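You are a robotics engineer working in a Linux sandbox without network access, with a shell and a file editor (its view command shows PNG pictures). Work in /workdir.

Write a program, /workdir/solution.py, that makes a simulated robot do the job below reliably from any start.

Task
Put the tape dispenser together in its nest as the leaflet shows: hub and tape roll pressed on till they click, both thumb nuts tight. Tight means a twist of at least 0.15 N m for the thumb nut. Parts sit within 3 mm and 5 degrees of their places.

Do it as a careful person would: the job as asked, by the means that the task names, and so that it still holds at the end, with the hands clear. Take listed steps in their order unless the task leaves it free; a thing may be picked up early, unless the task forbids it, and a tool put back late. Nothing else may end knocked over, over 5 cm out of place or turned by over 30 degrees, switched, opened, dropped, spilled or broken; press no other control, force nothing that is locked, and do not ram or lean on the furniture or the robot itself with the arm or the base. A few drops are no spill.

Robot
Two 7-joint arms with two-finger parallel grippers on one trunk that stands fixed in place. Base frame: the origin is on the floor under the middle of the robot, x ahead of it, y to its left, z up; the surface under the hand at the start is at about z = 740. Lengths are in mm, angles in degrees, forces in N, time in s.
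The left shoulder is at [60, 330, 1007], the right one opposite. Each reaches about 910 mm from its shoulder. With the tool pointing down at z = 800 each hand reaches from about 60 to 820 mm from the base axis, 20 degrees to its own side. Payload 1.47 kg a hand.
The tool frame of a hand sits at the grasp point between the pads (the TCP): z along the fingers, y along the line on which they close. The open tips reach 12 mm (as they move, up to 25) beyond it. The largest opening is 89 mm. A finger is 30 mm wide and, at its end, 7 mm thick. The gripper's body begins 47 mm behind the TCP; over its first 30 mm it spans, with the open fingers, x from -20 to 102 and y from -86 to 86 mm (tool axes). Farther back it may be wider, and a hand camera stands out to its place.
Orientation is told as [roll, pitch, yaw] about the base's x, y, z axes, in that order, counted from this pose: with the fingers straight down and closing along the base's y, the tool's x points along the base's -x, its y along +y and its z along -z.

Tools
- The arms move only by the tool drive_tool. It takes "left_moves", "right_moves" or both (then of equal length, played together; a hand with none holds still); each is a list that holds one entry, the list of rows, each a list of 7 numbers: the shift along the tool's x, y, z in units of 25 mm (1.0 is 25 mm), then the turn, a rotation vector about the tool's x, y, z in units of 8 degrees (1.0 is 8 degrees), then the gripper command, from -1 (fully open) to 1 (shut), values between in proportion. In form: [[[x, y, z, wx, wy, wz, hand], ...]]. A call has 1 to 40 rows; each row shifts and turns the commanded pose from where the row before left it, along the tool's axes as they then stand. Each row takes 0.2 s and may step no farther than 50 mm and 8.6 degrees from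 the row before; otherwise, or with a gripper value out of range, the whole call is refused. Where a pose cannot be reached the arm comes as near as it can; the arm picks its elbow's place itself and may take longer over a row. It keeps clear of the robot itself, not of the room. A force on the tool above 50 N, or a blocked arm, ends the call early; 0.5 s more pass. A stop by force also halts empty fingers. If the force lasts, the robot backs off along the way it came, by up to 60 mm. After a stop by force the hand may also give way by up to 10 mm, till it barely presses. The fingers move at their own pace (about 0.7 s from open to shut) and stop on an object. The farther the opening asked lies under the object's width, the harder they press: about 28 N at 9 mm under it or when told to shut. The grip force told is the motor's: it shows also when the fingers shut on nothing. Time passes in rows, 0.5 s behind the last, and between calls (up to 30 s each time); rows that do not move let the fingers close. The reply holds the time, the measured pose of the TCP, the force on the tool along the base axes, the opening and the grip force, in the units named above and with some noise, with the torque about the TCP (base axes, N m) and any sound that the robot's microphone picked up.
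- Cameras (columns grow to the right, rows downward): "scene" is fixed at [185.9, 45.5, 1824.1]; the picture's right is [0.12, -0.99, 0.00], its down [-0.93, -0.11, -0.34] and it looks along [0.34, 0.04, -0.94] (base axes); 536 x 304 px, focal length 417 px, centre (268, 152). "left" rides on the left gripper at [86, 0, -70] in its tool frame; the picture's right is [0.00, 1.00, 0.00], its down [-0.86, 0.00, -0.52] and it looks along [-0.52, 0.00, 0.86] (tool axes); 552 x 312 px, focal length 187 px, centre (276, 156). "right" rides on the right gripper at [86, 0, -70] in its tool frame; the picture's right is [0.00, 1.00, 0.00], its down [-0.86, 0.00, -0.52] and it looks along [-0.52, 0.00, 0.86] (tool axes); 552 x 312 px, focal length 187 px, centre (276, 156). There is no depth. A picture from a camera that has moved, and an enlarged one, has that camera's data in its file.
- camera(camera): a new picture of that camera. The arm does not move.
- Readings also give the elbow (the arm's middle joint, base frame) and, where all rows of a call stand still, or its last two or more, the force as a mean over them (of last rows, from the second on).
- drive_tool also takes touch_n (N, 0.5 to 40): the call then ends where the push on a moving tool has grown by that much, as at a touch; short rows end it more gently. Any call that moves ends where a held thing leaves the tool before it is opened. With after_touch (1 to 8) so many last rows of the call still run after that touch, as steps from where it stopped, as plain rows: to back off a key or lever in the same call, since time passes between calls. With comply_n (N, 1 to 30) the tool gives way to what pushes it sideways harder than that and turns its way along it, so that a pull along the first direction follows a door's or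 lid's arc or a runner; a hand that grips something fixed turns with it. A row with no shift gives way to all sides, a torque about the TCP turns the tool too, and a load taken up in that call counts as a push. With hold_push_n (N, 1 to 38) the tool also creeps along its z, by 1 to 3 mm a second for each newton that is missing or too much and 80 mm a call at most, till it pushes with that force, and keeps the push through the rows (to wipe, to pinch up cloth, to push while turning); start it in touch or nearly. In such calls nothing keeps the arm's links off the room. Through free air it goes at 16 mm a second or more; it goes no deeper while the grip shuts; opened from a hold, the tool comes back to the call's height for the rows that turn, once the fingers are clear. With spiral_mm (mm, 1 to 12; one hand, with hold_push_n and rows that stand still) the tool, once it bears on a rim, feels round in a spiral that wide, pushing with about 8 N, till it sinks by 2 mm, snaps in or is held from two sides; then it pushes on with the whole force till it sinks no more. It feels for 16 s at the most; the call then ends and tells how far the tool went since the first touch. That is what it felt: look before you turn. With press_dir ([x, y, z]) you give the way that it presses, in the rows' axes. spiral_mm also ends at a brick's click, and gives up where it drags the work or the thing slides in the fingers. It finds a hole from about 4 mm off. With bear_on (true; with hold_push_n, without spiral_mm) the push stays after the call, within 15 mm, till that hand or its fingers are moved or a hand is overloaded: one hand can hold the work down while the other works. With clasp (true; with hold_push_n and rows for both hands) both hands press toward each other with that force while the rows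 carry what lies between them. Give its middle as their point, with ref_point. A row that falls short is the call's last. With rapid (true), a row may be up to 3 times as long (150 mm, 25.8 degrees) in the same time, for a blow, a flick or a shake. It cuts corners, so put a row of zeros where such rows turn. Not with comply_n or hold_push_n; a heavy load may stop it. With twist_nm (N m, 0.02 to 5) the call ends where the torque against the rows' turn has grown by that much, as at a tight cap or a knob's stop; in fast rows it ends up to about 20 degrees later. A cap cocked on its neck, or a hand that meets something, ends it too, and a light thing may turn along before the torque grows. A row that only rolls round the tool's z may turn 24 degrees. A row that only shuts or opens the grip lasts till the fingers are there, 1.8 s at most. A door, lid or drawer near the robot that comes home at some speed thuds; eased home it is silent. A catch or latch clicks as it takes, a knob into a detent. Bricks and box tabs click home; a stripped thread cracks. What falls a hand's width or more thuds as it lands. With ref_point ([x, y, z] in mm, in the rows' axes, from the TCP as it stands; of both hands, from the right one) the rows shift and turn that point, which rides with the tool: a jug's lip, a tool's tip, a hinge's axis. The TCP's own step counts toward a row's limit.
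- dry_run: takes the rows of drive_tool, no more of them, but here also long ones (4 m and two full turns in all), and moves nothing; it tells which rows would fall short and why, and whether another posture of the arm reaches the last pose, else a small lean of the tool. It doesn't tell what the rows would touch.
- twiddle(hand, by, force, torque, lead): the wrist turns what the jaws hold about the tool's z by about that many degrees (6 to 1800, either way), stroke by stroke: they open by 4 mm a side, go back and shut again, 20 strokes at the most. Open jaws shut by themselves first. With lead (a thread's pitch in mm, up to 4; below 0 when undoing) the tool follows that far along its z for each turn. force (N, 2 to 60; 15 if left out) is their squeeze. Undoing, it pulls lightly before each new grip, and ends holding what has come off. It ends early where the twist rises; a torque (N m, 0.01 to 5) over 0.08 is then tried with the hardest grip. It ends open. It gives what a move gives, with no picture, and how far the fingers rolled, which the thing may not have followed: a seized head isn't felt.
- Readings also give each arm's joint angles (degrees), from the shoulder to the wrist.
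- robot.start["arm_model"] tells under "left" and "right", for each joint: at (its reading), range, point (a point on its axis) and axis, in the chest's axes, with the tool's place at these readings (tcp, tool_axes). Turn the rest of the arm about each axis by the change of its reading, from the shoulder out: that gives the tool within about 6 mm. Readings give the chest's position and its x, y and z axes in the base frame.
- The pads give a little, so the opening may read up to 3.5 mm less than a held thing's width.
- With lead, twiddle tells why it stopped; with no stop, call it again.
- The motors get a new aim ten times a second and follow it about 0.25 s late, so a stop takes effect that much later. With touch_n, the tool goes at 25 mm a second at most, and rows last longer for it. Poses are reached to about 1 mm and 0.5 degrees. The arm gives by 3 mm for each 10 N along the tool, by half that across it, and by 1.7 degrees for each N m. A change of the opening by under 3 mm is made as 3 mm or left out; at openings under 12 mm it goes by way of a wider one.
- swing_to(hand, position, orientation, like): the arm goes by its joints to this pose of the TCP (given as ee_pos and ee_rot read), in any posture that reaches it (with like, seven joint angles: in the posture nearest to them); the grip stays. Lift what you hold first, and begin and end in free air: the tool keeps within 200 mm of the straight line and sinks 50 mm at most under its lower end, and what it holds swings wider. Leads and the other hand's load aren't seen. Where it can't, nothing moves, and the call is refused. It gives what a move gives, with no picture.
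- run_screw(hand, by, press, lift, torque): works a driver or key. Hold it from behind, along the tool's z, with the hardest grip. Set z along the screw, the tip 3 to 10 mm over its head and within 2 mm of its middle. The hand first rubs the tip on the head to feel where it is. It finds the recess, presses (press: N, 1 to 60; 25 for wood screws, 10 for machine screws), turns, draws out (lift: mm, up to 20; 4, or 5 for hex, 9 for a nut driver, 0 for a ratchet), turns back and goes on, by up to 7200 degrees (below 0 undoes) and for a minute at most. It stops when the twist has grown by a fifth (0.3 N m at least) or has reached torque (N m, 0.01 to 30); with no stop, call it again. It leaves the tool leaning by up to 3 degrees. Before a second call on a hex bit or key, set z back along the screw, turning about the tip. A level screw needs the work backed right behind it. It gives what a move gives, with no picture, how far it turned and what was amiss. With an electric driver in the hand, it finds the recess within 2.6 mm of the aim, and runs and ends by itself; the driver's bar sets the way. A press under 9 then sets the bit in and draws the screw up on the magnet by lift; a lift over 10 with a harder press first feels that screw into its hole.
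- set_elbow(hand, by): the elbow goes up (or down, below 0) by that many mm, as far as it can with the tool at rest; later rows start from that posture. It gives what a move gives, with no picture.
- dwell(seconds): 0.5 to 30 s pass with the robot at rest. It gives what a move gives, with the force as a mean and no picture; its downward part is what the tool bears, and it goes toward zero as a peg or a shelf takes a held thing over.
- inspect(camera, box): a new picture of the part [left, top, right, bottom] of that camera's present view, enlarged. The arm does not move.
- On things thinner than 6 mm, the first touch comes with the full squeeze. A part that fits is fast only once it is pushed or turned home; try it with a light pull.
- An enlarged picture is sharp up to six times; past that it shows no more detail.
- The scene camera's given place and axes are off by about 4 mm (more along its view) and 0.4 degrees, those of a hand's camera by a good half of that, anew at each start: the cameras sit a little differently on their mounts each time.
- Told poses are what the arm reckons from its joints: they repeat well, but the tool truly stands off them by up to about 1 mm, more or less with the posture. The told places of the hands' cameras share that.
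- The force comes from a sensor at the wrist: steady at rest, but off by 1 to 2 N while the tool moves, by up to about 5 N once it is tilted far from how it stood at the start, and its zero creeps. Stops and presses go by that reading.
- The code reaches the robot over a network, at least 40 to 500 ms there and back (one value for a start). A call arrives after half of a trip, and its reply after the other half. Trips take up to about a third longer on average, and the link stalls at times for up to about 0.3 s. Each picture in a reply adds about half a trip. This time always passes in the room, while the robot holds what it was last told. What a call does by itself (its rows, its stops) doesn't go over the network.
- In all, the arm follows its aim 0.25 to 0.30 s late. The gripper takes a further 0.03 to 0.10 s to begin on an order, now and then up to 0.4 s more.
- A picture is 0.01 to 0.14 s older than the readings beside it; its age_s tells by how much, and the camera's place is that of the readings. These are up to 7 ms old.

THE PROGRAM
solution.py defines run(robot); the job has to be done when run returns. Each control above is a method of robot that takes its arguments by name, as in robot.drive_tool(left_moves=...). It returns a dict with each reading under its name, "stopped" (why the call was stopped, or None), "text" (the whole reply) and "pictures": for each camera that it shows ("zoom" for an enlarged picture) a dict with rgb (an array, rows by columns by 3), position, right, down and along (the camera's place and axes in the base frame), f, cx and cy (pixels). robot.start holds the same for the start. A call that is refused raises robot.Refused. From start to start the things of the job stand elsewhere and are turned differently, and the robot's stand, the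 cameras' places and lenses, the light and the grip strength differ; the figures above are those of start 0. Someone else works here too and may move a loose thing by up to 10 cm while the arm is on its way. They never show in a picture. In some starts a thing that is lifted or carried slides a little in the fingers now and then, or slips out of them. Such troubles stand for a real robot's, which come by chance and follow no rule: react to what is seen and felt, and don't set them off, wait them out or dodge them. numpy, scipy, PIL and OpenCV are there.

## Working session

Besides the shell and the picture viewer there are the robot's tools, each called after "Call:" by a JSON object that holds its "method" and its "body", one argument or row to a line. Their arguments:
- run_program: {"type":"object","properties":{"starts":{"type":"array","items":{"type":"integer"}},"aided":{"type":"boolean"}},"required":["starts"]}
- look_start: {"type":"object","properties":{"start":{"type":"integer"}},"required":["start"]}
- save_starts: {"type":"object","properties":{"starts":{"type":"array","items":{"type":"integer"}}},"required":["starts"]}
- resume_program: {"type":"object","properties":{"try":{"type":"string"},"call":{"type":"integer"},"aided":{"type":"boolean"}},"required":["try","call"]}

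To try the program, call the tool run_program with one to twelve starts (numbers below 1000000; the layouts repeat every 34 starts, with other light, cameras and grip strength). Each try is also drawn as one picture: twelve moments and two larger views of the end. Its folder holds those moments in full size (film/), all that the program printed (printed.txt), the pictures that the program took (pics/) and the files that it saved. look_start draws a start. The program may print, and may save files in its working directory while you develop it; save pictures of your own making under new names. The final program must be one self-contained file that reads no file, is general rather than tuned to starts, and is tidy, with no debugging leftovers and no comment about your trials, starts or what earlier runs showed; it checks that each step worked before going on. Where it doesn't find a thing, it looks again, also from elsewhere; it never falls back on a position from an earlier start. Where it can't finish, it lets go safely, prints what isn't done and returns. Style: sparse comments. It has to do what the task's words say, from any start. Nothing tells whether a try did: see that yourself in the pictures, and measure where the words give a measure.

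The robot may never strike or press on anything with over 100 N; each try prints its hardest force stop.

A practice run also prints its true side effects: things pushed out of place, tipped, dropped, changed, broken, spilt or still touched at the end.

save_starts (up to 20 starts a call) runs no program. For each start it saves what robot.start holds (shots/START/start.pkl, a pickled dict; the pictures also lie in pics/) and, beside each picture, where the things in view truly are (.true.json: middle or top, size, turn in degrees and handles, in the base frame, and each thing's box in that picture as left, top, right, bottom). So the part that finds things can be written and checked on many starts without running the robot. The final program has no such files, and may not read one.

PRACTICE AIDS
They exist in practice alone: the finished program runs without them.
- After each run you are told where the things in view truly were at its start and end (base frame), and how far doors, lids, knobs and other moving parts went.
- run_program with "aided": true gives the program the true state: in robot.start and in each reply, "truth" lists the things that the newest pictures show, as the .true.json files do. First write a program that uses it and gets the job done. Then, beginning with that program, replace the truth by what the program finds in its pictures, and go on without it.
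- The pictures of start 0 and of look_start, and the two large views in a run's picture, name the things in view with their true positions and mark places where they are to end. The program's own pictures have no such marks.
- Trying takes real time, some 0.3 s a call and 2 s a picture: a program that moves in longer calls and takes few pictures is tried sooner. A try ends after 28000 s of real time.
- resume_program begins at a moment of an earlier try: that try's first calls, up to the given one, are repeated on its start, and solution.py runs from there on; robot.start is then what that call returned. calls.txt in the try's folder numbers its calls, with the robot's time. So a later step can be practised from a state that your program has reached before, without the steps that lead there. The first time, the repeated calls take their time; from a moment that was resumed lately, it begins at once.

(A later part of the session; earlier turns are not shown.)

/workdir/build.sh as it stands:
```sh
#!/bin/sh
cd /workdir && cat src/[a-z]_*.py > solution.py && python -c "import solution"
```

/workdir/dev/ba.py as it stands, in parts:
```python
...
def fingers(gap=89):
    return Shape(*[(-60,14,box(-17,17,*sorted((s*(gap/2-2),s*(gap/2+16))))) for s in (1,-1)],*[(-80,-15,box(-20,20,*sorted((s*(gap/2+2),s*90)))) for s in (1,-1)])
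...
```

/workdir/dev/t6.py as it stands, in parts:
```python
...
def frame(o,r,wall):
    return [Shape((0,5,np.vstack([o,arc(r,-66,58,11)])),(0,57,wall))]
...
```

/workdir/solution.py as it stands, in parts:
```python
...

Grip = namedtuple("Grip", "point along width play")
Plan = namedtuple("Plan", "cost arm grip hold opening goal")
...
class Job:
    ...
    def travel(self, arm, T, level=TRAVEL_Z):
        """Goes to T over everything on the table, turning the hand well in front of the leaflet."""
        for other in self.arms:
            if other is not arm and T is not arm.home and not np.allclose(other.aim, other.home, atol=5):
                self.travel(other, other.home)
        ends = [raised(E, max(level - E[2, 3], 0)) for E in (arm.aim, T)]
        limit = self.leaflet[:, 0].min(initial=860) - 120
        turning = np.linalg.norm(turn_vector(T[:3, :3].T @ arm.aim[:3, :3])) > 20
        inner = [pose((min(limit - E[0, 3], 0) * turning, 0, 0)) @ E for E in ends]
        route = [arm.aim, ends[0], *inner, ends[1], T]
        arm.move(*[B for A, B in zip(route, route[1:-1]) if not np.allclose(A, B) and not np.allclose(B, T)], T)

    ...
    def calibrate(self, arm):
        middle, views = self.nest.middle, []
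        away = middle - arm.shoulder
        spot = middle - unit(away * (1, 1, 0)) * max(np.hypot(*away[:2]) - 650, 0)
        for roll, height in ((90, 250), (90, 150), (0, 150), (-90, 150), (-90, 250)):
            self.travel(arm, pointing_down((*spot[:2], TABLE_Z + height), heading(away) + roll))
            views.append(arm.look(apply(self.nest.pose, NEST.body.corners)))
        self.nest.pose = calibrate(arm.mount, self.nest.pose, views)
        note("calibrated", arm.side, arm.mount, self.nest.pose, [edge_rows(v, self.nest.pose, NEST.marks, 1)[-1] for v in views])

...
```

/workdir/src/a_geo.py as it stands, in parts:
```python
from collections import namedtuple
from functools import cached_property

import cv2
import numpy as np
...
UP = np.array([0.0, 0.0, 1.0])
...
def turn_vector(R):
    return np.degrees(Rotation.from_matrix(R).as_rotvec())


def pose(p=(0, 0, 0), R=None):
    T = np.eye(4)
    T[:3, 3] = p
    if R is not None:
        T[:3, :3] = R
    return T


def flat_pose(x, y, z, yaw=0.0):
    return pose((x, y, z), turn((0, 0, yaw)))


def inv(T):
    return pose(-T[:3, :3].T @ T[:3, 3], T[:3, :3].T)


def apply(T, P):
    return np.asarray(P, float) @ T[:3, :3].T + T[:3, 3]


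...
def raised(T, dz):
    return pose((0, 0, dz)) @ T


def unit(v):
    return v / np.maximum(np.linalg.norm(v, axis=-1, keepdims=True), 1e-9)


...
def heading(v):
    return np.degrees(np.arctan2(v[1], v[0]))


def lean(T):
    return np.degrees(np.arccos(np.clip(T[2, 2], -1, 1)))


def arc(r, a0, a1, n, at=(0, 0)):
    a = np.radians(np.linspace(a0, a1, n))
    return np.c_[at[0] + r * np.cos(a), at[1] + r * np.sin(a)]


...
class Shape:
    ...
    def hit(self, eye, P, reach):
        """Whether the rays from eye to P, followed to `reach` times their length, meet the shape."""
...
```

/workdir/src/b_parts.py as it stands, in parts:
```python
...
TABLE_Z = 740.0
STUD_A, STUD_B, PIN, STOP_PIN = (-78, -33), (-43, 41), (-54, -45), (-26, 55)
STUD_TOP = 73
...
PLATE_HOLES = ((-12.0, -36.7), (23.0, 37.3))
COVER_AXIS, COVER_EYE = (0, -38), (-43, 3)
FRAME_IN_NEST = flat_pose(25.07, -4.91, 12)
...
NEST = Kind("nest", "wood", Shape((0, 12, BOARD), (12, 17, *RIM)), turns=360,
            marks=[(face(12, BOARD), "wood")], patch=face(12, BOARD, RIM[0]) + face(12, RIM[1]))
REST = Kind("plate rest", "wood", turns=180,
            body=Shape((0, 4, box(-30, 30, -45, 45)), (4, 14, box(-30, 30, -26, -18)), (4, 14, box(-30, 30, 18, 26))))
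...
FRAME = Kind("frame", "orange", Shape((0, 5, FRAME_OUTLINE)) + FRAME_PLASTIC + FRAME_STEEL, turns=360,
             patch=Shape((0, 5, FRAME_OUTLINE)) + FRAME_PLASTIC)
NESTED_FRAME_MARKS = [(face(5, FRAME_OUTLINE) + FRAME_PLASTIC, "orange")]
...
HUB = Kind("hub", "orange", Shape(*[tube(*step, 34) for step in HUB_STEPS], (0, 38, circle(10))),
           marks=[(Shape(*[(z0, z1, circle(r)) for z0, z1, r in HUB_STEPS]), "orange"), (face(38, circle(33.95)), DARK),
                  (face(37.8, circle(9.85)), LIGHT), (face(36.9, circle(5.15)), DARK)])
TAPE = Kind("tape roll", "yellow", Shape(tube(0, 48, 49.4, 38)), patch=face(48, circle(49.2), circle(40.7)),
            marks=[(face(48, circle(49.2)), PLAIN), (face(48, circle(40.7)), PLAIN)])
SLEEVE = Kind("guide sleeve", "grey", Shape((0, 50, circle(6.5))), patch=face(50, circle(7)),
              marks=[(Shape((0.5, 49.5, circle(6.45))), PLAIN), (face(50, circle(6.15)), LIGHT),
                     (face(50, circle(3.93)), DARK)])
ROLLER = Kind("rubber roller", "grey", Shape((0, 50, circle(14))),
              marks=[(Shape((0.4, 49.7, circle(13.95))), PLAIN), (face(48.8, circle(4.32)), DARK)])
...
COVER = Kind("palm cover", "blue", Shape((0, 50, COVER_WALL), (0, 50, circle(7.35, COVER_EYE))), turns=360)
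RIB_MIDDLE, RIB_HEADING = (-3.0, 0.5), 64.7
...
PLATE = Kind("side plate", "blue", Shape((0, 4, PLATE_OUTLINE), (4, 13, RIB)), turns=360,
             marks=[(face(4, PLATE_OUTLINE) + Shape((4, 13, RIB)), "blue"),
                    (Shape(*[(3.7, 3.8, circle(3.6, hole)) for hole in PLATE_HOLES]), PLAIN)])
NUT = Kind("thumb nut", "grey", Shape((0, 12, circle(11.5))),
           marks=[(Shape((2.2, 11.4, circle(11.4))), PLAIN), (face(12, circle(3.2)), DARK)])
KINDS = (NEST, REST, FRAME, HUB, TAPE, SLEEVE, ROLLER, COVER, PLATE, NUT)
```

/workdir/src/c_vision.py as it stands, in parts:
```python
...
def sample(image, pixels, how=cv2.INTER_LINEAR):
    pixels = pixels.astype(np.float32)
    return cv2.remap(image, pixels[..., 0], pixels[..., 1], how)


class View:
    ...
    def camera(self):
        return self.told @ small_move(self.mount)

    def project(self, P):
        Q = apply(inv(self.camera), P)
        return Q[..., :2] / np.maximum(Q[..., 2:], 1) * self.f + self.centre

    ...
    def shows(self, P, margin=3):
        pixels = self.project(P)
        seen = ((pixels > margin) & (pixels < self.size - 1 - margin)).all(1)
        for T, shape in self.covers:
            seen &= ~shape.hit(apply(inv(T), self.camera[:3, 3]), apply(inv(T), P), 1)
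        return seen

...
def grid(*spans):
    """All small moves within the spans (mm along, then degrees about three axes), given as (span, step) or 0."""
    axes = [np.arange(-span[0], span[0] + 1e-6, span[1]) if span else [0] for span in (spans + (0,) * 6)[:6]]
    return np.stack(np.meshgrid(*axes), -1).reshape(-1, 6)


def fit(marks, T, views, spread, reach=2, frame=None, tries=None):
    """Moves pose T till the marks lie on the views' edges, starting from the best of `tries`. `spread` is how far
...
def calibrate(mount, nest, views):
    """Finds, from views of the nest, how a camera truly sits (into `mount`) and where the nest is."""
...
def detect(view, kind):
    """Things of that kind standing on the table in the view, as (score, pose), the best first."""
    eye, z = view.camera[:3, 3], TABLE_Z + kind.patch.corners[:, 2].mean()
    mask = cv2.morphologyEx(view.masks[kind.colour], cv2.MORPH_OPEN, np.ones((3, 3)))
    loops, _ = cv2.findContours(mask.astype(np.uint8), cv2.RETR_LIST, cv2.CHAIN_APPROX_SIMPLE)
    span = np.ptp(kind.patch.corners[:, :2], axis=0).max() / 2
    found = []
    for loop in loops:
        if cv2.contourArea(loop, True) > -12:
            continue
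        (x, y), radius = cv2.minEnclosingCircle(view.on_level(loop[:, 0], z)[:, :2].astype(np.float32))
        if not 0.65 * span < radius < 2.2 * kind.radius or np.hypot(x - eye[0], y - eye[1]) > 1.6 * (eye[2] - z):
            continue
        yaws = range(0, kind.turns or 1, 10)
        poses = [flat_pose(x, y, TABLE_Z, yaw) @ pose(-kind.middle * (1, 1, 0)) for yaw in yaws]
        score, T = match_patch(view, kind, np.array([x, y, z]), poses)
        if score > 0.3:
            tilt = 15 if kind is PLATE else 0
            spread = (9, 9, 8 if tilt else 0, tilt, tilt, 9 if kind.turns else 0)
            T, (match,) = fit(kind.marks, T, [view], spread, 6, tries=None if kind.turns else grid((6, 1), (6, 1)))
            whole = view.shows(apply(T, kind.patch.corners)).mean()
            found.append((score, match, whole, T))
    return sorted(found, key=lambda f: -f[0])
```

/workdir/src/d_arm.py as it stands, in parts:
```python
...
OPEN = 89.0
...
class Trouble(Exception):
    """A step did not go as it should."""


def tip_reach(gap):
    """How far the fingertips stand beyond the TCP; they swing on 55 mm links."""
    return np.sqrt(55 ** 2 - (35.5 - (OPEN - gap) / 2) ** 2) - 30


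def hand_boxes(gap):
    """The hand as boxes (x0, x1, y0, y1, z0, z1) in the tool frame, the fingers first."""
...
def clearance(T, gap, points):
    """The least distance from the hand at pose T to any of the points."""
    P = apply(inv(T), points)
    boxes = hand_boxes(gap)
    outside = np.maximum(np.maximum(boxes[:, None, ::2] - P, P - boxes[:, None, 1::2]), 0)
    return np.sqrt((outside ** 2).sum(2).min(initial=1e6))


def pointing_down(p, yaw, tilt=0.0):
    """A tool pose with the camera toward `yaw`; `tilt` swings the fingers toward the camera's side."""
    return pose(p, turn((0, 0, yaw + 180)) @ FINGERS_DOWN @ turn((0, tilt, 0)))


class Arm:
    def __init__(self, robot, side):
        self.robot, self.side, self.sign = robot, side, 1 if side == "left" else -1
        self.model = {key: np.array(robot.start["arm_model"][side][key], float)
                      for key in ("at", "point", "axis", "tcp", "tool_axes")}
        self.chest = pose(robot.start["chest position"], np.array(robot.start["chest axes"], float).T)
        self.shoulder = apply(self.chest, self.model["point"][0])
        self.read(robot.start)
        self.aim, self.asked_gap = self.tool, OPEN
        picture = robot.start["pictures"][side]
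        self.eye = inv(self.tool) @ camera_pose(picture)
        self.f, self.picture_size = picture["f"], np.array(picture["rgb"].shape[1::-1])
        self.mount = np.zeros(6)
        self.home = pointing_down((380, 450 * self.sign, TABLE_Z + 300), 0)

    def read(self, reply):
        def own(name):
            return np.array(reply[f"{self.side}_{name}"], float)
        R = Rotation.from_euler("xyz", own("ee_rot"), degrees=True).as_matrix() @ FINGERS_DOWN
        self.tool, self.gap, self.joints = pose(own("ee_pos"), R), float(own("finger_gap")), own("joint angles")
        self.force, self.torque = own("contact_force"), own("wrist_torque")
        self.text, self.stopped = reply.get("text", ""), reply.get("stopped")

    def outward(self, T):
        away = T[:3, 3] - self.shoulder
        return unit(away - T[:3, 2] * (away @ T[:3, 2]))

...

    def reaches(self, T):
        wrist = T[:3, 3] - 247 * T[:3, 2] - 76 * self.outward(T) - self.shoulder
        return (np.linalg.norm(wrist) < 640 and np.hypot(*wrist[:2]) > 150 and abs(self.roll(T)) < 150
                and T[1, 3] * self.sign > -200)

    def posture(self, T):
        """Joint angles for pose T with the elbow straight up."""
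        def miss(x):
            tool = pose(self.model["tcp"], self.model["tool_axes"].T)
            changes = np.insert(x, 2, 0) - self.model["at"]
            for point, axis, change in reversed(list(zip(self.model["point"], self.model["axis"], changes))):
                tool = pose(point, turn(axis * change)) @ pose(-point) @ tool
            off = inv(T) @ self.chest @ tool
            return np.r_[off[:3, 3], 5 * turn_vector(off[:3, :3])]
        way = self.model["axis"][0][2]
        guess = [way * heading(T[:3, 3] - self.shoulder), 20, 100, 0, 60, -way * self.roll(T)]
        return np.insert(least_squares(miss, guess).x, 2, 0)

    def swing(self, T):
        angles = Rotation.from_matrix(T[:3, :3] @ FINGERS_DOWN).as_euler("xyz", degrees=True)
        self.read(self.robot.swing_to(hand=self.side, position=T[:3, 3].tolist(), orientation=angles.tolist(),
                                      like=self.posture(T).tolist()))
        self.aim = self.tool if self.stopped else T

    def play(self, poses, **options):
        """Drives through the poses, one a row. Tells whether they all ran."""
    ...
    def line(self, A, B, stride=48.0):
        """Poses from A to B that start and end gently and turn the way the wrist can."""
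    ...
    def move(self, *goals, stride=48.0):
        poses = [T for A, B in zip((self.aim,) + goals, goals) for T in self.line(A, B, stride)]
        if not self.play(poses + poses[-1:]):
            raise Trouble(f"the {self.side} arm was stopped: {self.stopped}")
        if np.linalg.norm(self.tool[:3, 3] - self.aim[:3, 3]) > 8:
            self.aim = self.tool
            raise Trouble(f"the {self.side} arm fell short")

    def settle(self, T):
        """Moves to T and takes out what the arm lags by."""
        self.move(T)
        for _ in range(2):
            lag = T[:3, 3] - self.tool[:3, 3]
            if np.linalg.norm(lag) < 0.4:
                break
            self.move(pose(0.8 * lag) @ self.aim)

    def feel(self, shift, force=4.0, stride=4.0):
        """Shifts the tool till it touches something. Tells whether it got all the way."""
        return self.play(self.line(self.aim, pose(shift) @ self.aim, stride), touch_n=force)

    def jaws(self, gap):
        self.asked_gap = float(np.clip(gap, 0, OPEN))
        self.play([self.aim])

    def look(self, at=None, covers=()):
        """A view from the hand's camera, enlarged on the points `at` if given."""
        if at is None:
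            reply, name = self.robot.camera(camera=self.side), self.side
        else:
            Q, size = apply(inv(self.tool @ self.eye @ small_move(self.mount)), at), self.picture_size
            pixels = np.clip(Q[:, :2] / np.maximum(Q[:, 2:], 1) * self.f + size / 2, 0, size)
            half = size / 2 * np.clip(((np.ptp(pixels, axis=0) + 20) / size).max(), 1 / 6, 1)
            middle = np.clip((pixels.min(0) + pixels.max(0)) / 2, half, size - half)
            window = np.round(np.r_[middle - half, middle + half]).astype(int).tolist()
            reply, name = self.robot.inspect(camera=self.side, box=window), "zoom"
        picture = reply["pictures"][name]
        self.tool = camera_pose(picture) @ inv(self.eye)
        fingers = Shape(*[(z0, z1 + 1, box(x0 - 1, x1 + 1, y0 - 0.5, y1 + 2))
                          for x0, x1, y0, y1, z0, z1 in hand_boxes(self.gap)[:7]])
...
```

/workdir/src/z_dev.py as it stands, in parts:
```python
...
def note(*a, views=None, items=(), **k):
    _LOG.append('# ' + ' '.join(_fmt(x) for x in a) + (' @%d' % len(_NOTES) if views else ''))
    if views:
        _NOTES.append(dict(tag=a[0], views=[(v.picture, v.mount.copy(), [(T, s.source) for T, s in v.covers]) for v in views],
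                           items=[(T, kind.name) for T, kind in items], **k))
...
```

```bash
cd /workdir && python - <<'E'
s=open('src/c_vision.py').read()
s=s.replace('''            whole = view.shows(apply(T, kind.patch.corners)).mean()
            found.append((score, match, whole, T))
    return sorted(found, key=lambda f: -f[0])
''','''            found.append((match * score ** 0.3 * view.shows(apply(T, kind.patch.corners)).mean(), T))
    return found


def find_leaflet(views):
    """Points over the far part of the table that all views show covered by something big and pale."""
    xs, ys = np.arange(700, 1000, 8.0), np.arange(-480, 480, 8.0)
    cells = np.stack(np.meshgrid(xs, ys, [TABLE_Z]), -1)[:, :, 0]
    seen, covered = np.zeros(cells.shape[:2]), np.zeros(cells.shape[:2])
    for view in views:
        shown = view.shows(cells.reshape(-1, 3)).reshape(seen.shape)
        seen += shown
        covered += shown & (sample(view.masks["table"], view.project(cells)) < 0.5)
    wide = cv2.morphologyEx(((covered == seen) & (seen > 0)).astype(np.uint8), cv2.MORPH_OPEN, np.ones((33, 1)))
    sheet = cv2.dilate(wide, np.ones((21, 7))) & (covered == seen)
    depth = np.cumsum(np.maximum.accumulate(sheet, 1), 1) * 8.0
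    tops = cells + UP * np.minimum(3 * depth, 270)[..., None]
    return np.vstack([tops[depth > 0], tops[depth > 0] - 12 * UP])
''').replace('as (score, pose), the best first."""','as (quality, pose)."""')
open('src/c_vision.py','w').write(s)

s=open('src/d_arm.py').read()
s=s.replace('''def pointing_down(''','''def lowest(T, gap):
    """The height of the hand's lowest point."""
    boxes = hand_boxes(gap)
    return T[2, 3] + np.minimum(boxes[:, ::2] * T[2, :3], boxes[:, 1::2] * T[2, :3]).sum(1).min()


def pointing_down(''')
s=s.replace("return np.sqrt((outside ** 2).sum(2).min(initial=1e6))","return np.sqrt((outside ** 2).sum(2).min(initial=1e6)) if lowest(T, gap) > TABLE_Z + 0.5 else 0.0")
s=s.replace('''        self.text, self.stopped = reply.get("text", ""), reply.get("stopped")
''','''        self.stopped = reply.get("stopped")
        self.heard += str(reply.get("heard") or "")
''').replace("        self.read(robot.start)\n","        self.heard, self.load, self.held = \"\", None, None\n        self.read(robot.start)\n")
a=s.index("    def reaches("); b=s.index("    def posture(")
s=s[:a]+'''    def reaches(self, T):
        """Whether the arm takes pose T with its elbow and wrist well bent, clear of the other arm."""
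        wrist = T[:3, 3] - 247 * T[:3, 2] - 76 * self.outward(T) - self.shoulder
        span, out = np.linalg.norm(wrist), np.hypot(*wrist[:2])
        if span > 640 or out < 150 or abs(self.roll(T)) > 150 or T[1, 3] * self.sign < -200:
            return False
        slope = np.arctan2(wrist[2], out) - np.arccos((351 ** 2 + span ** 2 - 298 ** 2) / (702 * span)) - 0.22
        pointing = np.arctan2(T[2, 2], T[:2, 2] @ wrist[:2] / out)
        return np.degrees(slope - pointing) > 8

'''+s[b:]
a=s.index("    def settle("); b=s.index("    def jaws(")
s=s[:a]+'''    def settle(self, T):
        """Moves to T, waits for the arm to get there and takes out what it still misses by."""
        for attempt in range(4):
            if attempt > 1:
                self.aim = self.tool
            self.move(T)
            if np.linalg.norm(T[:2, 3] - self.tool[:2, 3]) < 0.35 and abs(T[2, 3] - self.tool[2, 3]) < 0.6:
                break

    def feel(self, shift, force=4.0, stride=4.0):
        """Shifts the tool till it touches something. Tells whether it got all the way."""
        return self.play(self.line(self.aim, pose(shift) @ self.aim, stride), touch_n=force)

    def withdraw(self, shift):
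        """Backs out of a contact; the command may have run ahead of the tool there."""
        self.play(self.line(self.aim, pose(shift) @ self.aim, 12) + [pose(shift) @ self.aim] * 2)
        self.aim = self.tool

    def press(self, force, done):
        """Presses down ever harder till `done` or till that force, steering against the arm's sideways give."""
        start = self.aim
        for _ in range(30):
            if done() or self.force[2] > force - 1:
                break
            more = min(6.0, force - self.force[2])
            shift = 0.35 * self.force * (1, 1, 0) - more * (0.6 * UP + 0.25 * self.outward(self.tool))
            if not self.play([pose(shift * t) @ self.aim for t in (0.35, 0.7, 1, 1)]):
                return
        self.play(self.line(self.aim, start, 6))

'''+s[b:]
open('src/d_arm.py','w').write(s)
E
cat > src/e_job.py <<'E'


# ---------------------------------------------------------------- the job

Grip = namedtuple("Grip", "point along width play")
Plan = namedtuple("Plan", "cost arm grip hold opening start goal")


def cover_grip(angle):
    return Grip((*arc(53.8, angle, angle, 1, COVER_AXIS)[0], 41), angle + 90, 4.7, 5)


# Where the fingertips take each part, the heading of the held faces, their distance and the room to let go.
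GRIPS = {FRAME: [Grip((-75.2, 22.5, 33), 51, 5.9, 8)],
         HUB: [Grip((0, 0, 18), 0, 19.5, 8)],
         TAPE: [Grip((0, side * 42, 30), 0, 15, 8) for side in (1, -1)],
         SLEEVE: [Grip((0, 0, 30), 0, 13, 5)],
         ROLLER: [Grip((0, 0, 28), 0, 28, 6)],
         COVER: [cover_grip(angle) for angle in (80, 95, 65, 105, 50)],
         PLATE: [Grip((*RIB_MIDDLE, 5), RIB_HEADING, 12, 8), Grip((*RIB_MIDDLE, 5), RIB_HEADING + 90, 30, 6)],
         NUT: [Grip((0, 0, 2.5), 0, 23, 4)]}
# Each part with its seat in the frame, in the leaflet's order.
STEPS = [(FRAME, (0, 0, 0)), (HUB, (0, 0, 5.7)), (TAPE, (0, 0, 7.7)), (SLEEVE, (*PIN, 5.7)), (ROLLER, (*STUD_A, 5.7)),
         (COVER, (*np.negative(COVER_AXIS), 5.7)), (PLATE, (*np.subtract(STUD_A, PLATE_HOLES[0]), 57)),
         (NUT, (*STUD_A, 60.5)), (NUT, (*STUD_B, 60.5))]
# How far over its seat a part meets its post, and how far over it the fingers let it go.
ENTRY = {FRAME: 5, HUB: 35.5, TAPE: 36, SLEEVE: 49.5, ROLLER: 67.5, COVER: 67.5, PLATE: 16, NUT: 12.5}
RELEASE = {FRAME: 0, HUB: 2, TAPE: 7, SLEEVE: 0, ROLLER: 0, COVER: 10, PLATE: 0, NUT: 7}
CLEAR_Z = TABLE_Z + 12 + STUD_TOP + 15
TWIST = 0.25
GOOD_MATCH = 0.5


class Thing:
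    def __init__(self, kind, seat=None):
        self.kind, self.seat, self.pose, self.fitted = kind, seat, None, False

    @property
    def middle(self):
        return apply(self.pose, self.kind.middle)

    @property
    def corners(self):
        return apply(self.pose, self.kind.body.corners)


class Job:
    def __init__(self, robot):
        self.robot = robot
        self.arms = [Arm(robot, "left"), Arm(robot, "right")]
        self.parts = [Thing(kind, pose(seat)) for kind, seat in STEPS]
        self.nest, self.frame = Thing(NEST), self.parts[0]
        self.things = [self.nest, Thing(REST), *self.parts]
        self.leaflet = np.zeros((0, 3))

    def seat(self, thing):
        return (self.nest.pose @ FRAME_IN_NEST if thing is self.frame else self.frame.pose) @ thing.seat

    def covers(self, *without):
        return [(t.pose, t.kind.body) for t in self.parts if t.fitted and t not in without]

    # ------------------------------------------------------------ getting about

    @staticmethod
    def aloft(T, gap=OPEN, load=None):
        """T, raised till the hand and the points it carries pass over everything."""
        low = min(lowest(T, gap), np.inf if load is None else apply(T, load)[:, 2].min())
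        return raised(T, max(CLEAR_Z - low, 0))

    def travel(self, arm, T):
        """Goes to T over everything on the table, turning the hand well in front of the leaflet."""
        for other in self.arms:
            if other is not arm and T is not arm.home and not np.allclose(other.aim, other.home, atol=5):
                self.travel(other, other.home)
        load = apply(arm.held, arm.load.kind.body.corners) if arm.load else None
        ends = [self.aloft(E, arm.gap, load) for E in (arm.aim, T)]
        limit = self.leaflet[:, 0].min(initial=850) - 90
        turning = np.linalg.norm(turn_vector(T[:3, :3].T @ arm.aim[:3, :3])) > 30
        inner = [pose((min(limit - E[0, 3], 0) * turning, 0, 0)) @ E for E in ends]
        route = [arm.aim, ends[0], *inner, ends[1], T]
        arm.move(*[B for A, B in zip(route, route[1:-1]) if not (same(A, B) or same(B, T))], T)
        if not arm.load and abs(arm.joints[2]) > 25:
            arm.swing(T)

    # ------------------------------------------------------------ looking

    def scan(self, arm, x, y, height=390):
        """A view straight down on the table from over (x, y)."""
        T = pointing_down((x, y, TABLE_Z + height), 0, 15) @ pose(-arm.eye[:3, 3])
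        self.travel(arm, T)
        return arm.look(apply(T @ arm.eye, [(0, -72, 100), (0, 8, 100)]))

    def spot(self, views):
        """Updates the loose things that show in the views."""
        loose = [thing for thing in self.things if not thing.fitted]
        found = [(quality, kind, T, view.camera[:3, 3]) for kind in KINDS if any(t.kind is kind for t in loose)
                 for view in views for quality, T in detect(view, kind) if quality > GOOD_MATCH]
        known = [thing for thing in self.things if thing.fitted]
        for quality, kind, T, eye in sorted(found, key=lambda f: -f[0]):
            points = apply(T, kind.patch.corners[::4])
            if any(t.kind.body.hit(apply(inv(t.pose), eye), apply(inv(t.pose), points), 1.3).mean() > 0.6
                   for t in known if t.kind.colour != "wood" or kind.colour == "wood"):
                continue
            middle = apply(T, kind.middle)
            if np.linalg.norm(self.leaflet[:, :2] - middle[:2], axis=1).min(initial=99) < 6 or abs(middle[1]) > 640:
                continue
            moves = [(25 if t.pose is None else np.linalg.norm(t.middle - middle), k)
                     for k, t in enumerate(loose) if t.kind is kind]
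            if moves and (min(moves)[0] <= 25 or (quality > 0.7 and min(moves)[0] < 130)):
                known.append(loose.pop(min(moves)[1]))
                known[-1].pose = T
                note("spot", kind.name, quality, T)

    def survey(self):
        """Finds the nest, the leaflet and the parts, and how each camera sits."""
        views = [self.scan(arm, x, y * arm.sign) for arm in self.arms
                 for x, y in ((410, 300), (590, 300), (750, 300), (720 if arm.sign > 0 else 450, 0))]
        self.leaflet = find_leaflet(views)
        views.append(self.scan(self.arms[1], 600, 0))
        quality, nest = max((f for view in views for f in detect(view, NEST)), key=lambda f: f[0], default=(0, 0))
        if quality < GOOD_MATCH:
            raise Trouble("the nest was not found")
        self.nest.pose, self.nest.fitted = nest, True
        for arm in self.arms[::-1]:
            away, close = self.nest.middle - arm.shoulder, []
            x, y, _ = self.nest.middle - unit(away * (1, 1, 0)) * max(np.hypot(*away[:2]) - 650, 0)
            for roll, height in ((90, 250), (90, 150), (0, 150), (-90, 150), (-90, 250)):
                self.travel(arm, pointing_down((x, y, TABLE_Z + height), heading(away) + roll))
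                close.append(arm.look(self.nest.corners))
            self.nest.pose = calibrate(arm.mount, self.nest.pose, close)
            note("calibrated", arm.side, arm.mount, self.nest.pose)
        self.spot(views)
        note("survey", self.leaflet.min(0, initial=9999), self.leaflet.max(0, initial=0), views=views, items=[(t.pose, t.kind) for t in self.things if t.pose is not None])

    def search(self, thing, near):
        """Looks for a thing from one place after another, starting nearest to where it was."""
        places = [(x, y) for x in (400, 520, 640, 760) for y in (-400, -200, 0, 200, 400)]
        for x, y in sorted(places, key=lambda p: np.hypot(*(p - near[:2]))):
            view = self.scan(self.arms[int(y < 0 or (y == 0 and near[1] < 0))], x, y, 330)
            self.spot([view])
            note("search", thing.kind.name, x, y, views=[view], items=[(t.pose, t.kind) for t in self.things if t.pose is not None])
            if thing.pose is not None:
                return
        raise Lost(f"the {thing.kind.name} was not found")

    def sight(self, thing, plan):
        """Measures a part from over its grasp. Tells whether the plan still holds."""
        arm, kind = plan.arm, thing.kind
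        over = self.aloft(plan.start @ plan.hold)
        aside = pose(-60 * unit(over[:3, 0] * (1, 1, 0))) @ over
        if not self.rate(arm, aside, OPEN, self.leaflet, 10):
            aside = pose(-50 * unit((over[:3, 3] - arm.shoulder) * (1, 1, 0))) @ over
        views = []
        for T in (aside, over):
            self.travel(arm, T)
            views.append(arm.look(thing.corners))
        wide = arm.look()
        tilt = 8 if kind is PLATE or lean(plan.start) > 1 else 0
        T, match = fit(kind.marks, plan.start, views, (6, 6, 4 if tilt else 1.5, tilt, tilt, 5 if kind.turns else 0),
                       4, tries=grid((8, 0.8), (8, 0.8), (3, 1.5)))
        note("sight", kind.name, T, inv(plan.start) @ T, match, views=views + [wide], items=[(T, kind)])
        if match.min() < GOOD_MATCH:
            thing.pose = None
        self.spot([wide])
        if match.min() < GOOD_MATCH:
            return False
        thing.pose = T
        return bool(self.rate(arm, T @ plan.hold, plan.opening, self.obstacles(thing, thing.middle)))

    def in_hand(self, arm):
        """Measures how the held part lies in the fingers."""
        kind = arm.load.kind
        if arm.gap < 2:
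            raise Trouble(f"the {kind.name} slipped out")
        view = arm.look(apply(arm.tool @ arm.held, kind.body.corners))
        T, (match,) = fit(kind.marks, arm.tool @ arm.held, [view], (0.6, 1, 2, 0.5, 1.5, 1), 2,
                          arm.tool @ pose((0, 0, 17)), grid(0, (1.5, 0.75), (9, 0.6), 0, (8, 2)))
        note("in hand", pose((0, 0, -17)) @ inv(arm.tool) @ T @ inv(arm.held) @ pose((0, 0, 17)), match, arm.gap, views=[view], items=[(T, kind)], held=arm.held, tool=arm.tool)
        arm.held = inv(arm.tool) @ T

    def sight_frame(self, arm):
        """Measures the nest, or the frame in it, from where the hand is now."""
        target, marks = (self.frame, NESTED_FRAME_MARKS) if self.frame.fitted else (self.nest, NEST.marks)
        load = [(arm.tool @ arm.held, arm.load.kind.body)] if arm.load else []
        view = arm.look(target.corners, self.covers(self.frame) + load)
        T, (match,) = fit(marks, target.pose, [view], (0.7, 0.7, 0, 0, 0, 0.4), 2, target.pose @ pose(target.kind.middle))
        note("frame", inv(target.pose) @ T, match, views=[view], items=[(T, target.kind)])
        if match > GOOD_MATCH:
            target.pose = T

    # ------------------------------------------------------------ planning

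    def obstacles(self, without, near):
        points = np.vstack([self.leaflet] + [apply(t.pose, t.kind.body.points) for t in self.things
                                             if t is not without and t.pose is not None])
        distance = np.linalg.norm(points[:, :2] - near[:2], axis=1)
        return points[distance < 130 + 0.5 * (points[:, 2] - TABLE_Z)]

    @staticmethod
    def holds(kind):
        """Ways to hold a part, as (cost, grip, tool pose in the part's frame), the cheapest first."""
        found = []
        for rank, grip in enumerate(GRIPS[kind]):
            for yaw, tilt in product((0, 180) if kind.turns else (0,), (0, 10, -10, 20, -20, 28, 36)):
                low = 15 * np.sin(np.radians(tilt))
                T = pointing_down(grip.point, grip.along + yaw, tilt) @ pose((low, 0, -tip_reach(grip.width)))
                found.append((abs(tilt) + 2 * rank * bool(kind.turns), grip, raised(T, abs(low) - low ** 2 / 15)))
        return sorted(found, key=lambda hold: hold[0])

    @staticmethod
    def spins(kind, T):
        return [T] if kind.turns else [T @ flat_pose(0, 0, 0, yaw) for yaw in range(0, 360, 15)]

    @staticmethod
    def rate(arm, T, gap, points, least=0.5, lift=0):
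        """The cost of having the hand at T and `lift` over it, or None where it can't be."""
        if not (arm.reaches(T) and arm.reaches(raised(T, lift))):
            return None
        room = clearance(T, gap, points[points[:, 2] > lowest(T, gap) - 10])
        return (arm.roll(T) / 100) ** 2 + 12 / min(room + 1, 10) if room > least else None

    def plan(self, thing, start, goals):
        """The cheapest way to take the part from `start` to one of the goals, or None."""
        kind, best = thing.kind, None
        here = self.obstacles(thing, start[:3, 3])
        there = [self.obstacles(thing, goal[:3, 3]) for goal in goals]

        def ways(arm, hold, place, gap, points):
            return [(cost, gap, T) for T in self.spins(kind, place)
                    if (cost := self.rate(arm, T @ hold, gap, points, 0.5, CLEAR_Z - T[2, 3]))]

        for (cost, grip, hold), arm in product(self.holds(kind), self.arms):
            if best and best.cost < cost + 2.4:
                break
            picks = [(c + extra, gap, T) for extra, spare in ((0, 18), (3, 7))
                     for c, gap, T in ways(arm, hold, start, grip.width + spare, here)]
            puts = picks and [way for goal, points in zip(goals, there)
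                              for way in ways(arm, hold, goal, grip.width + grip.play, points)]
            if puts:
                pick, put = (min(options, key=lambda way: way[0]) for options in (picks, puts))
                if not best or cost + pick[0] + put[0] < best.cost:
                    best = Plan(cost + pick[0] + put[0], arm, grip, hold, pick[1], pick[2], put[2])
        return best

    def relay(self, thing, goal):
        """A plan that sets the part down on a free spot from which it can go to its goal."""
        kind = thing.kind
        places = [np.array([x, y, TABLE_Z]) for x in range(380, 740, 30) for y in range(-360, 361, 30)]
        tried = 0
        for place in sorted(places, key=lambda p: np.hypot(p[0] - 450, p[1])):
            near = self.obstacles(thing, place)
            if np.linalg.norm(near[:, :2] - place[:2], axis=1).min(initial=200) < max(kind.radius + 10, 40):
                continue
            for yaw in range(0, kind.turns or 1, 45):
                T = flat_pose(*place, yaw) @ pose(-kind.middle * (1, 1, 0))
                first = self.plan(thing, thing.pose, [T])
                second = first and self.plan(thing, T, [goal])
                if second and second.cost < 25:
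                    return first
            tried += 1
            if tried > 12:
                break
        return None

    # ------------------------------------------------------------ handling

    def pick(self, thing, plan):
        arm, kind = plan.arm, thing.kind
        grasp = thing.pose @ plan.hold
        way = thing.pose[:3, 2] * (kind.height - plan.grip.point[2] + 8)
        arm.asked_gap = plan.opening
        arm.settle(pose(way) @ grasp)
        if not arm.feel(-way):
            short = np.linalg.norm(arm.tool[:3, 3] - grasp[:3, 3])
            if short > 3:
                raise Trouble(f"the fingers met something at the {kind.name}")
            arm.move(raised(arm.aim, 0.7))
        arm.jaws(0)
        if abs(arm.gap - plan.grip.width) > 2.5:
            arm.jaws(plan.opening)
            raise Trouble(f"the fingers missed the {kind.name}")
        x, _, z = (inv(arm.tool) @ grasp)[:3, 3]
        arm.load, arm.held, arm.heard = thing, pose((x, 0, z)) @ inv(plan.hold), ""
        note("closed", arm.gap, inv(arm.tool) @ grasp)
        arm.move(pose(12 * unit(way)) @ arm.aim, stride=8)

    def carry(self, arm, goal):
        """Takes the held part over a goal and looks how it lies in the fingers."""
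        self.travel(arm, self.aloft(goal @ inv(arm.held), arm.gap, apply(arm.held, arm.load.kind.body.corners)))
        self.in_hand(arm)

    def let_go(self, arm, play):
        if arm.load:
            arm.load.pose = arm.tool @ arm.held
            arm.jaws(arm.gap + play)
        arm.load = None
        arm.withdraw(UP * max(CLEAR_Z - lowest(arm.tool, arm.gap), 0))
        arm.jaws(OPEN)

    def set_down(self, plan):
        arm = plan.arm
        self.carry(arm, plan.goal)
        arm.settle(raised(plan.goal, 8) @ inv(arm.held))
        arm.feel(-12 * UP, 3, 1.5)
        self.let_go(arm, plan.grip.play + 6)

    def insert(self, thing, plan):
        arm, kind = plan.arm, thing.kind
        spin = pose(R=(inv(self.seat(thing)) @ plan.goal)[:3, :3])

        def tool_at(height):
            return raised(self.seat(thing) @ spin, height) @ inv(arm.held)

        def height():
            return (arm.tool @ arm.held)[2, 3] - self.seat(thing)[2, 3]

        self.carry(arm, plan.goal)
        end = RELEASE[kind] - (0 if kind is TAPE else 2)
        for attempt in range(4):
            arm.move(tool_at(ENTRY[kind] + 5))
            self.sight_frame(arm)
            self.in_hand(arm)
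            arm.settle(tool_at(ENTRY[kind] + 4))
            for force in (4, 8):
                arm.feel(UP * (end - height()), force, 2.5)
                note("down", inv(self.seat(thing) @ spin) @ arm.tool @ arm.held, arm.force)
                if not RELEASE[kind] + 3 < height() < ENTRY[kind] - 3:
                    break
            if height() > RELEASE[kind] + 3 and attempt:
                arm.play([arm.aim] * 10, hold_push_n=8, spiral_mm=4, press_dir=(-arm.tool[2, :3]).tolist())
                arm.aim = arm.tool
                note("spiral", inv(self.seat(thing) @ spin) @ arm.tool @ arm.held, arm.force)
            if height() < RELEASE[kind] + 3 or (kind in (HUB, TAPE) and height() < 20):
                return self.let_go(arm, plan.grip.play)
            arm.withdraw(UP * (ENTRY[kind] + 8 - height()))
        raise Trouble(f"the {kind.name} does not go on")

    def confirm(self, thing, arm):
        """Looks whether the part lies at its seat, or just over it where it has yet to be driven home."""
        kind, seat = thing.kind, self.seat(thing)
        thing.pose = seat
        view = arm.look(thing.corners, self.covers(self.frame))
        marks = NESTED_FRAME_MARKS if kind is FRAME else kind.marks
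        pivot = seat @ pose((*COVER_EYE, 0)) if kind is COVER else seat
        T, (match,) = fit(marks, seat, [view], (0.5, 0.5, 4, 0.2, 0.2, 3 if kind.turns else 0), 3, pivot,
                          grid((1, 1), (1, 1), (20, 1), 0, 0, (6, 1.5) if kind is COVER else 0))
        note("confirm", inv(seat) @ T, match, views=[view], items=[(T, kind)])
        thing.fitted = True
        if kind is FRAME:
            thing.pose = flat_pose(*T[:2, 3], seat[2, 3], heading(T[:, 0]))

    def bring(self, thing):
        """One pick of the part, which takes it to its seat or to a spot on the way there."""
        goal = raised(self.seat(thing), RELEASE[thing.kind])
        plan = self.plan(thing, thing.pose, [goal])
        relay = (not plan or plan.cost > 33) and self.relay(thing, goal)
        plan = relay or plan
        if not plan:
            raise Lost(f"no hand can take the {thing.kind.name}")
        note("plan", thing.kind.name, "relay" if relay else "", plan.cost, plan.arm.side, plan.grip.along, 180 - lean(plan.hold), plan.opening, plan.goal)
        if not self.sight(thing, plan):
            return
        self.pick(thing, plan)
        if relay:
            self.set_down(plan)
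        else:
            self.insert(thing, plan)
            self.confirm(thing, plan.arm)

    # ------------------------------------------------------------ driving home

    def stances(self, thing, tip, gap, step=15):
        """For each arm and heading, the cost and the pose of an upright hand with its fingertips at `tip`."""
        points = self.obstacles(thing, tip)
        for arm in self.arms:
            ahead = heading(tip - arm.shoulder)
            poses = [pointing_down(tip + tip_reach(gap) * UP, ahead + roll) for roll in range(-135, 136, step)]
            yield arm, [(self.rate(arm, T, gap, points, 1, 40), T) for T in poses]

    def press_home(self, thing):
        kind = thing.kind
        gap = 0 if kind is HUB else 80
        top = apply(thing.pose, UP * kind.height)
        options = [(cost + np.linalg.norm(T - arm.aim) / 100, arm, T)
                   for arm, rated in self.stances(thing, top, gap) for cost, T in rated if cost]
        _, arm, T = min(options, key=lambda option: option[0])

        def clicked():
            return any(sound in a.heard for a in self.arms for sound in ("snap", "click"))

        self.travel(arm, self.aloft(T))
        arm.jaws(gap)
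        arm.settle(raised(T, 24))
        if arm.feel(-28 * UP, 4, 3):
            raise Trouble(f"the {kind.name} is not where it was put")
        note("top", arm.tool[2, 3] - T[2, 3])
        arm.press(42, clicked)
        note("pressed", clicked(), arm.tool[2, 3] - T[2, 3])
        self.let_go(arm, 0)
        if not clicked():
            raise Trouble(f"the {kind.name} has not clicked")

    def tighten(self, nut):
        """Runs the nut down in strokes that keep the fingers clear of the plate's rib, till it is tight."""
        grip = GRIPS[NUT][0]
        gap = grip.width + grip.play
        arcs = [(arm, [T for _, T in run]) for arm, rated in self.stances(nut, apply(nut.pose, 4 * UP), gap, 3)
                for free, run in groupby(rated, lambda r: bool(r[0])) if free]
        arm, arc_poses = max(arcs, key=lambda a: min(len(a[1]), 49) - abs(a[0].roll(a[1][len(a[1]) // 2])) / 100
                             - np.linalg.norm(a[1][0] - a[0].aim) / 200)
        middle, stroke = arc_poses[len(arc_poses) // 2], min(3 * (len(arc_poses) - 1), 144)
        self.travel(arm, self.aloft(middle))
        view = arm.look(apply(raised(nut.pose, 4), NUT.body.corners))
        T, match = fit(NUT.marks, raised(nut.pose, 6), [view], (0.5, 0.5, 3, 0, 0, 0), tries=grid((1, 0.5), (1, 0.5), (8, 0.5)))
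        note("nut", stroke, inv(nut.pose) @ T, match, views=[view], items=[(T, NUT)])
        start = raised(middle, 6) @ flat_pose(0, 0, 0, -stroke / 2)
        arm.asked_gap = gap + 2
        arm.settle(raised(start, 14))
        if not arm.feel(-14 * UP):
            raise Trouble("the fingers met something at the thumb nut")
        turned = 0
        while turned < 10 * 360:
            arm.jaws(0)
            before = arm.tool
            step = 24 if turned < 4.5 * 360 else 6
            count = int(np.ceil(stroke / step))
            free = arm.play([start @ flat_pose(0, 0, a / 360, a) for a in np.linspace(0, stroke, count + 1)[1:]], twist_nm=0.1)
            turned += turn_vector(before[:3, :3].T @ arm.tool[:3, :3])[2]
            note("stroke", turned, free, arm.force, arm.torque, arm.gap)
            if not free:
                for _ in range(25):
                    if abs(arm.torque[2]) > TWIST:
                        break
                    arm.play([arm.aim @ flat_pose(0, 0, 0, 1.5)] * 2)
                    note("ramp", turn_vector(before[:3, :3].T @ arm.tool[:3, :3])[2], arm.force, arm.torque, arm.gap)
                break
            arm.jaws(gap)
            start = raised(middle, max(6 - turned / 360, 0)) @ flat_pose(0, 0, 0, -stroke / 2)
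            arm.play([start @ flat_pose(0, 0, 0, a) for a in np.linspace(stroke, 0, int(np.ceil(stroke / 24)) + 1)[1:]])
        arm.jaws(gap)
        self.let_go(arm, 0)

    # ------------------------------------------------------------ the whole

    def install(self, thing):
        near = self.nest.middle
        for _ in range(6):
            try:
                if thing.pose is None:
                    self.search(thing, near)
                near = thing.middle
                if not thing.fitted:
                    self.bring(thing)
                if thing.fitted:
                    if thing.kind in (HUB, TAPE):
                        self.press_home(thing)
                    elif thing.kind is NUT:
                        self.tighten(thing)
                    for arm in self.arms:
                        arm.heard = ""
                    return
            except Trouble as trouble:
                note("TROUBLE", trouble)
                for arm in self.arms:
                    if arm.load:
                        near = arm.tool[:3, 3]
                    self.let_go(arm, 8)
                if not thing.fitted:
                    thing.pose = None
        raise Lost(f"the {thing.kind.name} could not be fitted")

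    def do(self):
        for arm in self.arms:
            y = arm.sign * np.clip(arm.sign * arm.tool[1, 3], 300, 450)
            arm.move(pose((400, y, TABLE_Z + 320), arm.tool[:3, :3]))
        for arm in self.arms:
            arm.swing(arm.home)
        self.survey()
        for thing in self.parts:
            self.install(thing)
        for arm in self.arms:
            self.travel(arm, arm.home)


def run(robot):
    Job(robot).do()
E
python - <<'E'
s=open('/workdir/src/a_geo.py').read()
s=s.replace("from functools import cached_property\n","from functools import cached_property\nfrom itertools import groupby, product\n")
s=s.replace("def unit(v):",'''def same(A, B):
    return np.allclose(A[:3, 3], B[:3, 3], atol=2) and np.allclose(A[:3, :3], B[:3, :3], atol=0.01)


def unit(v):''')
open('/workdir/src/a_geo.py','w').write(s)
s=open('/workdir/src/d_arm.py').read()
s=s.replace('''    """A step did not go as it should."""
''','''    """A step did not go as it should, and may be tried again."""


class Lost(Exception):
    """The job can't go on."""
''')
open('/workdir/src/d_arm.py','w').write(s)
E
cat > /workdir/dev/lg.sh <<'E'
#!/bin/sh
# usage: lg.sh run pattern
grep -hE "$2" /workdir/runs/$1*/log.txt | sed 's/drive_tool //; s/_moves//' | sed -E 's/ \[[^ ]*\] \| / | /; s/-0\.0([ |>])/0\1/g; s/([ |<])0\.0([ |>])/\10\2/g' | cut -c1-${3:-200}
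E
chmod +x /workdir/dev/lg.sh; ./build.sh
```

```text
(no output)
```

Call:
{"method": "run_program", "body": {
  "starts": [38],
  "aided": true
}}

```text
start 38: the program ran to its end; ended at 879 s after 619 calls; force stops 2, the hardest at 50 N; side effects: none; picture: runs/011_start38/film.png
truly, at the start (base frame, mm): dispenser frame middle [642.0, 376.0, 776.0], turned -178.0 degrees; guide sleeve middle [508.0, 119.0, 765.0], turned -9.0 degrees; rubber roller middle [459.0, 166.0, 765.0], turned 176.0 degrees; palm cover middle [587.0, 254.0, 765.0], turned -156.0 degrees; side plate middle [681.0, -420.0, 746.0], turned -120.0 degrees; roll hub middle [417.0, -13.0, 759.0], turned 27.0 degrees; spare tape roll middle [410.0, -265.0, 764.0], turned 159.0 degrees; thumb nut middle [616.0, -275.0, 746.0], turned -68.0 degrees; thumb nut middle [745.0, -355.0, 746.0], turned -29.0 degrees; plate rest middle [710.0, -130.0, 747.0], turned -90.0 degrees
truly, at the end (base frame, mm): dispenser frame middle [593.0, 41.0, 788.0], turned -91.0 degrees; guide sleeve middle [546.0, 70.0, 783.0], turned -7.0 degrees; rubber roller middle [558.0, 94.0, 783.0], turned -157.0 degrees; palm cover middle [631.0, 14.0, 783.0], turned -87.0 degrees; side plate middle [595.0, 80.0, 815.0], turned -91.0 degrees; roll hub middle [590.0, 15.0, 777.0], turned 24.0 degrees; spare tape roll middle [590.0, 15.0, 784.0], turned -172.0 degrees; thumb nut middle [631.0, 57.0, 819.0], turned -104.0 degrees; thumb nut middle [558.0, 93.0, 818.0], turned -59.0 degrees
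```

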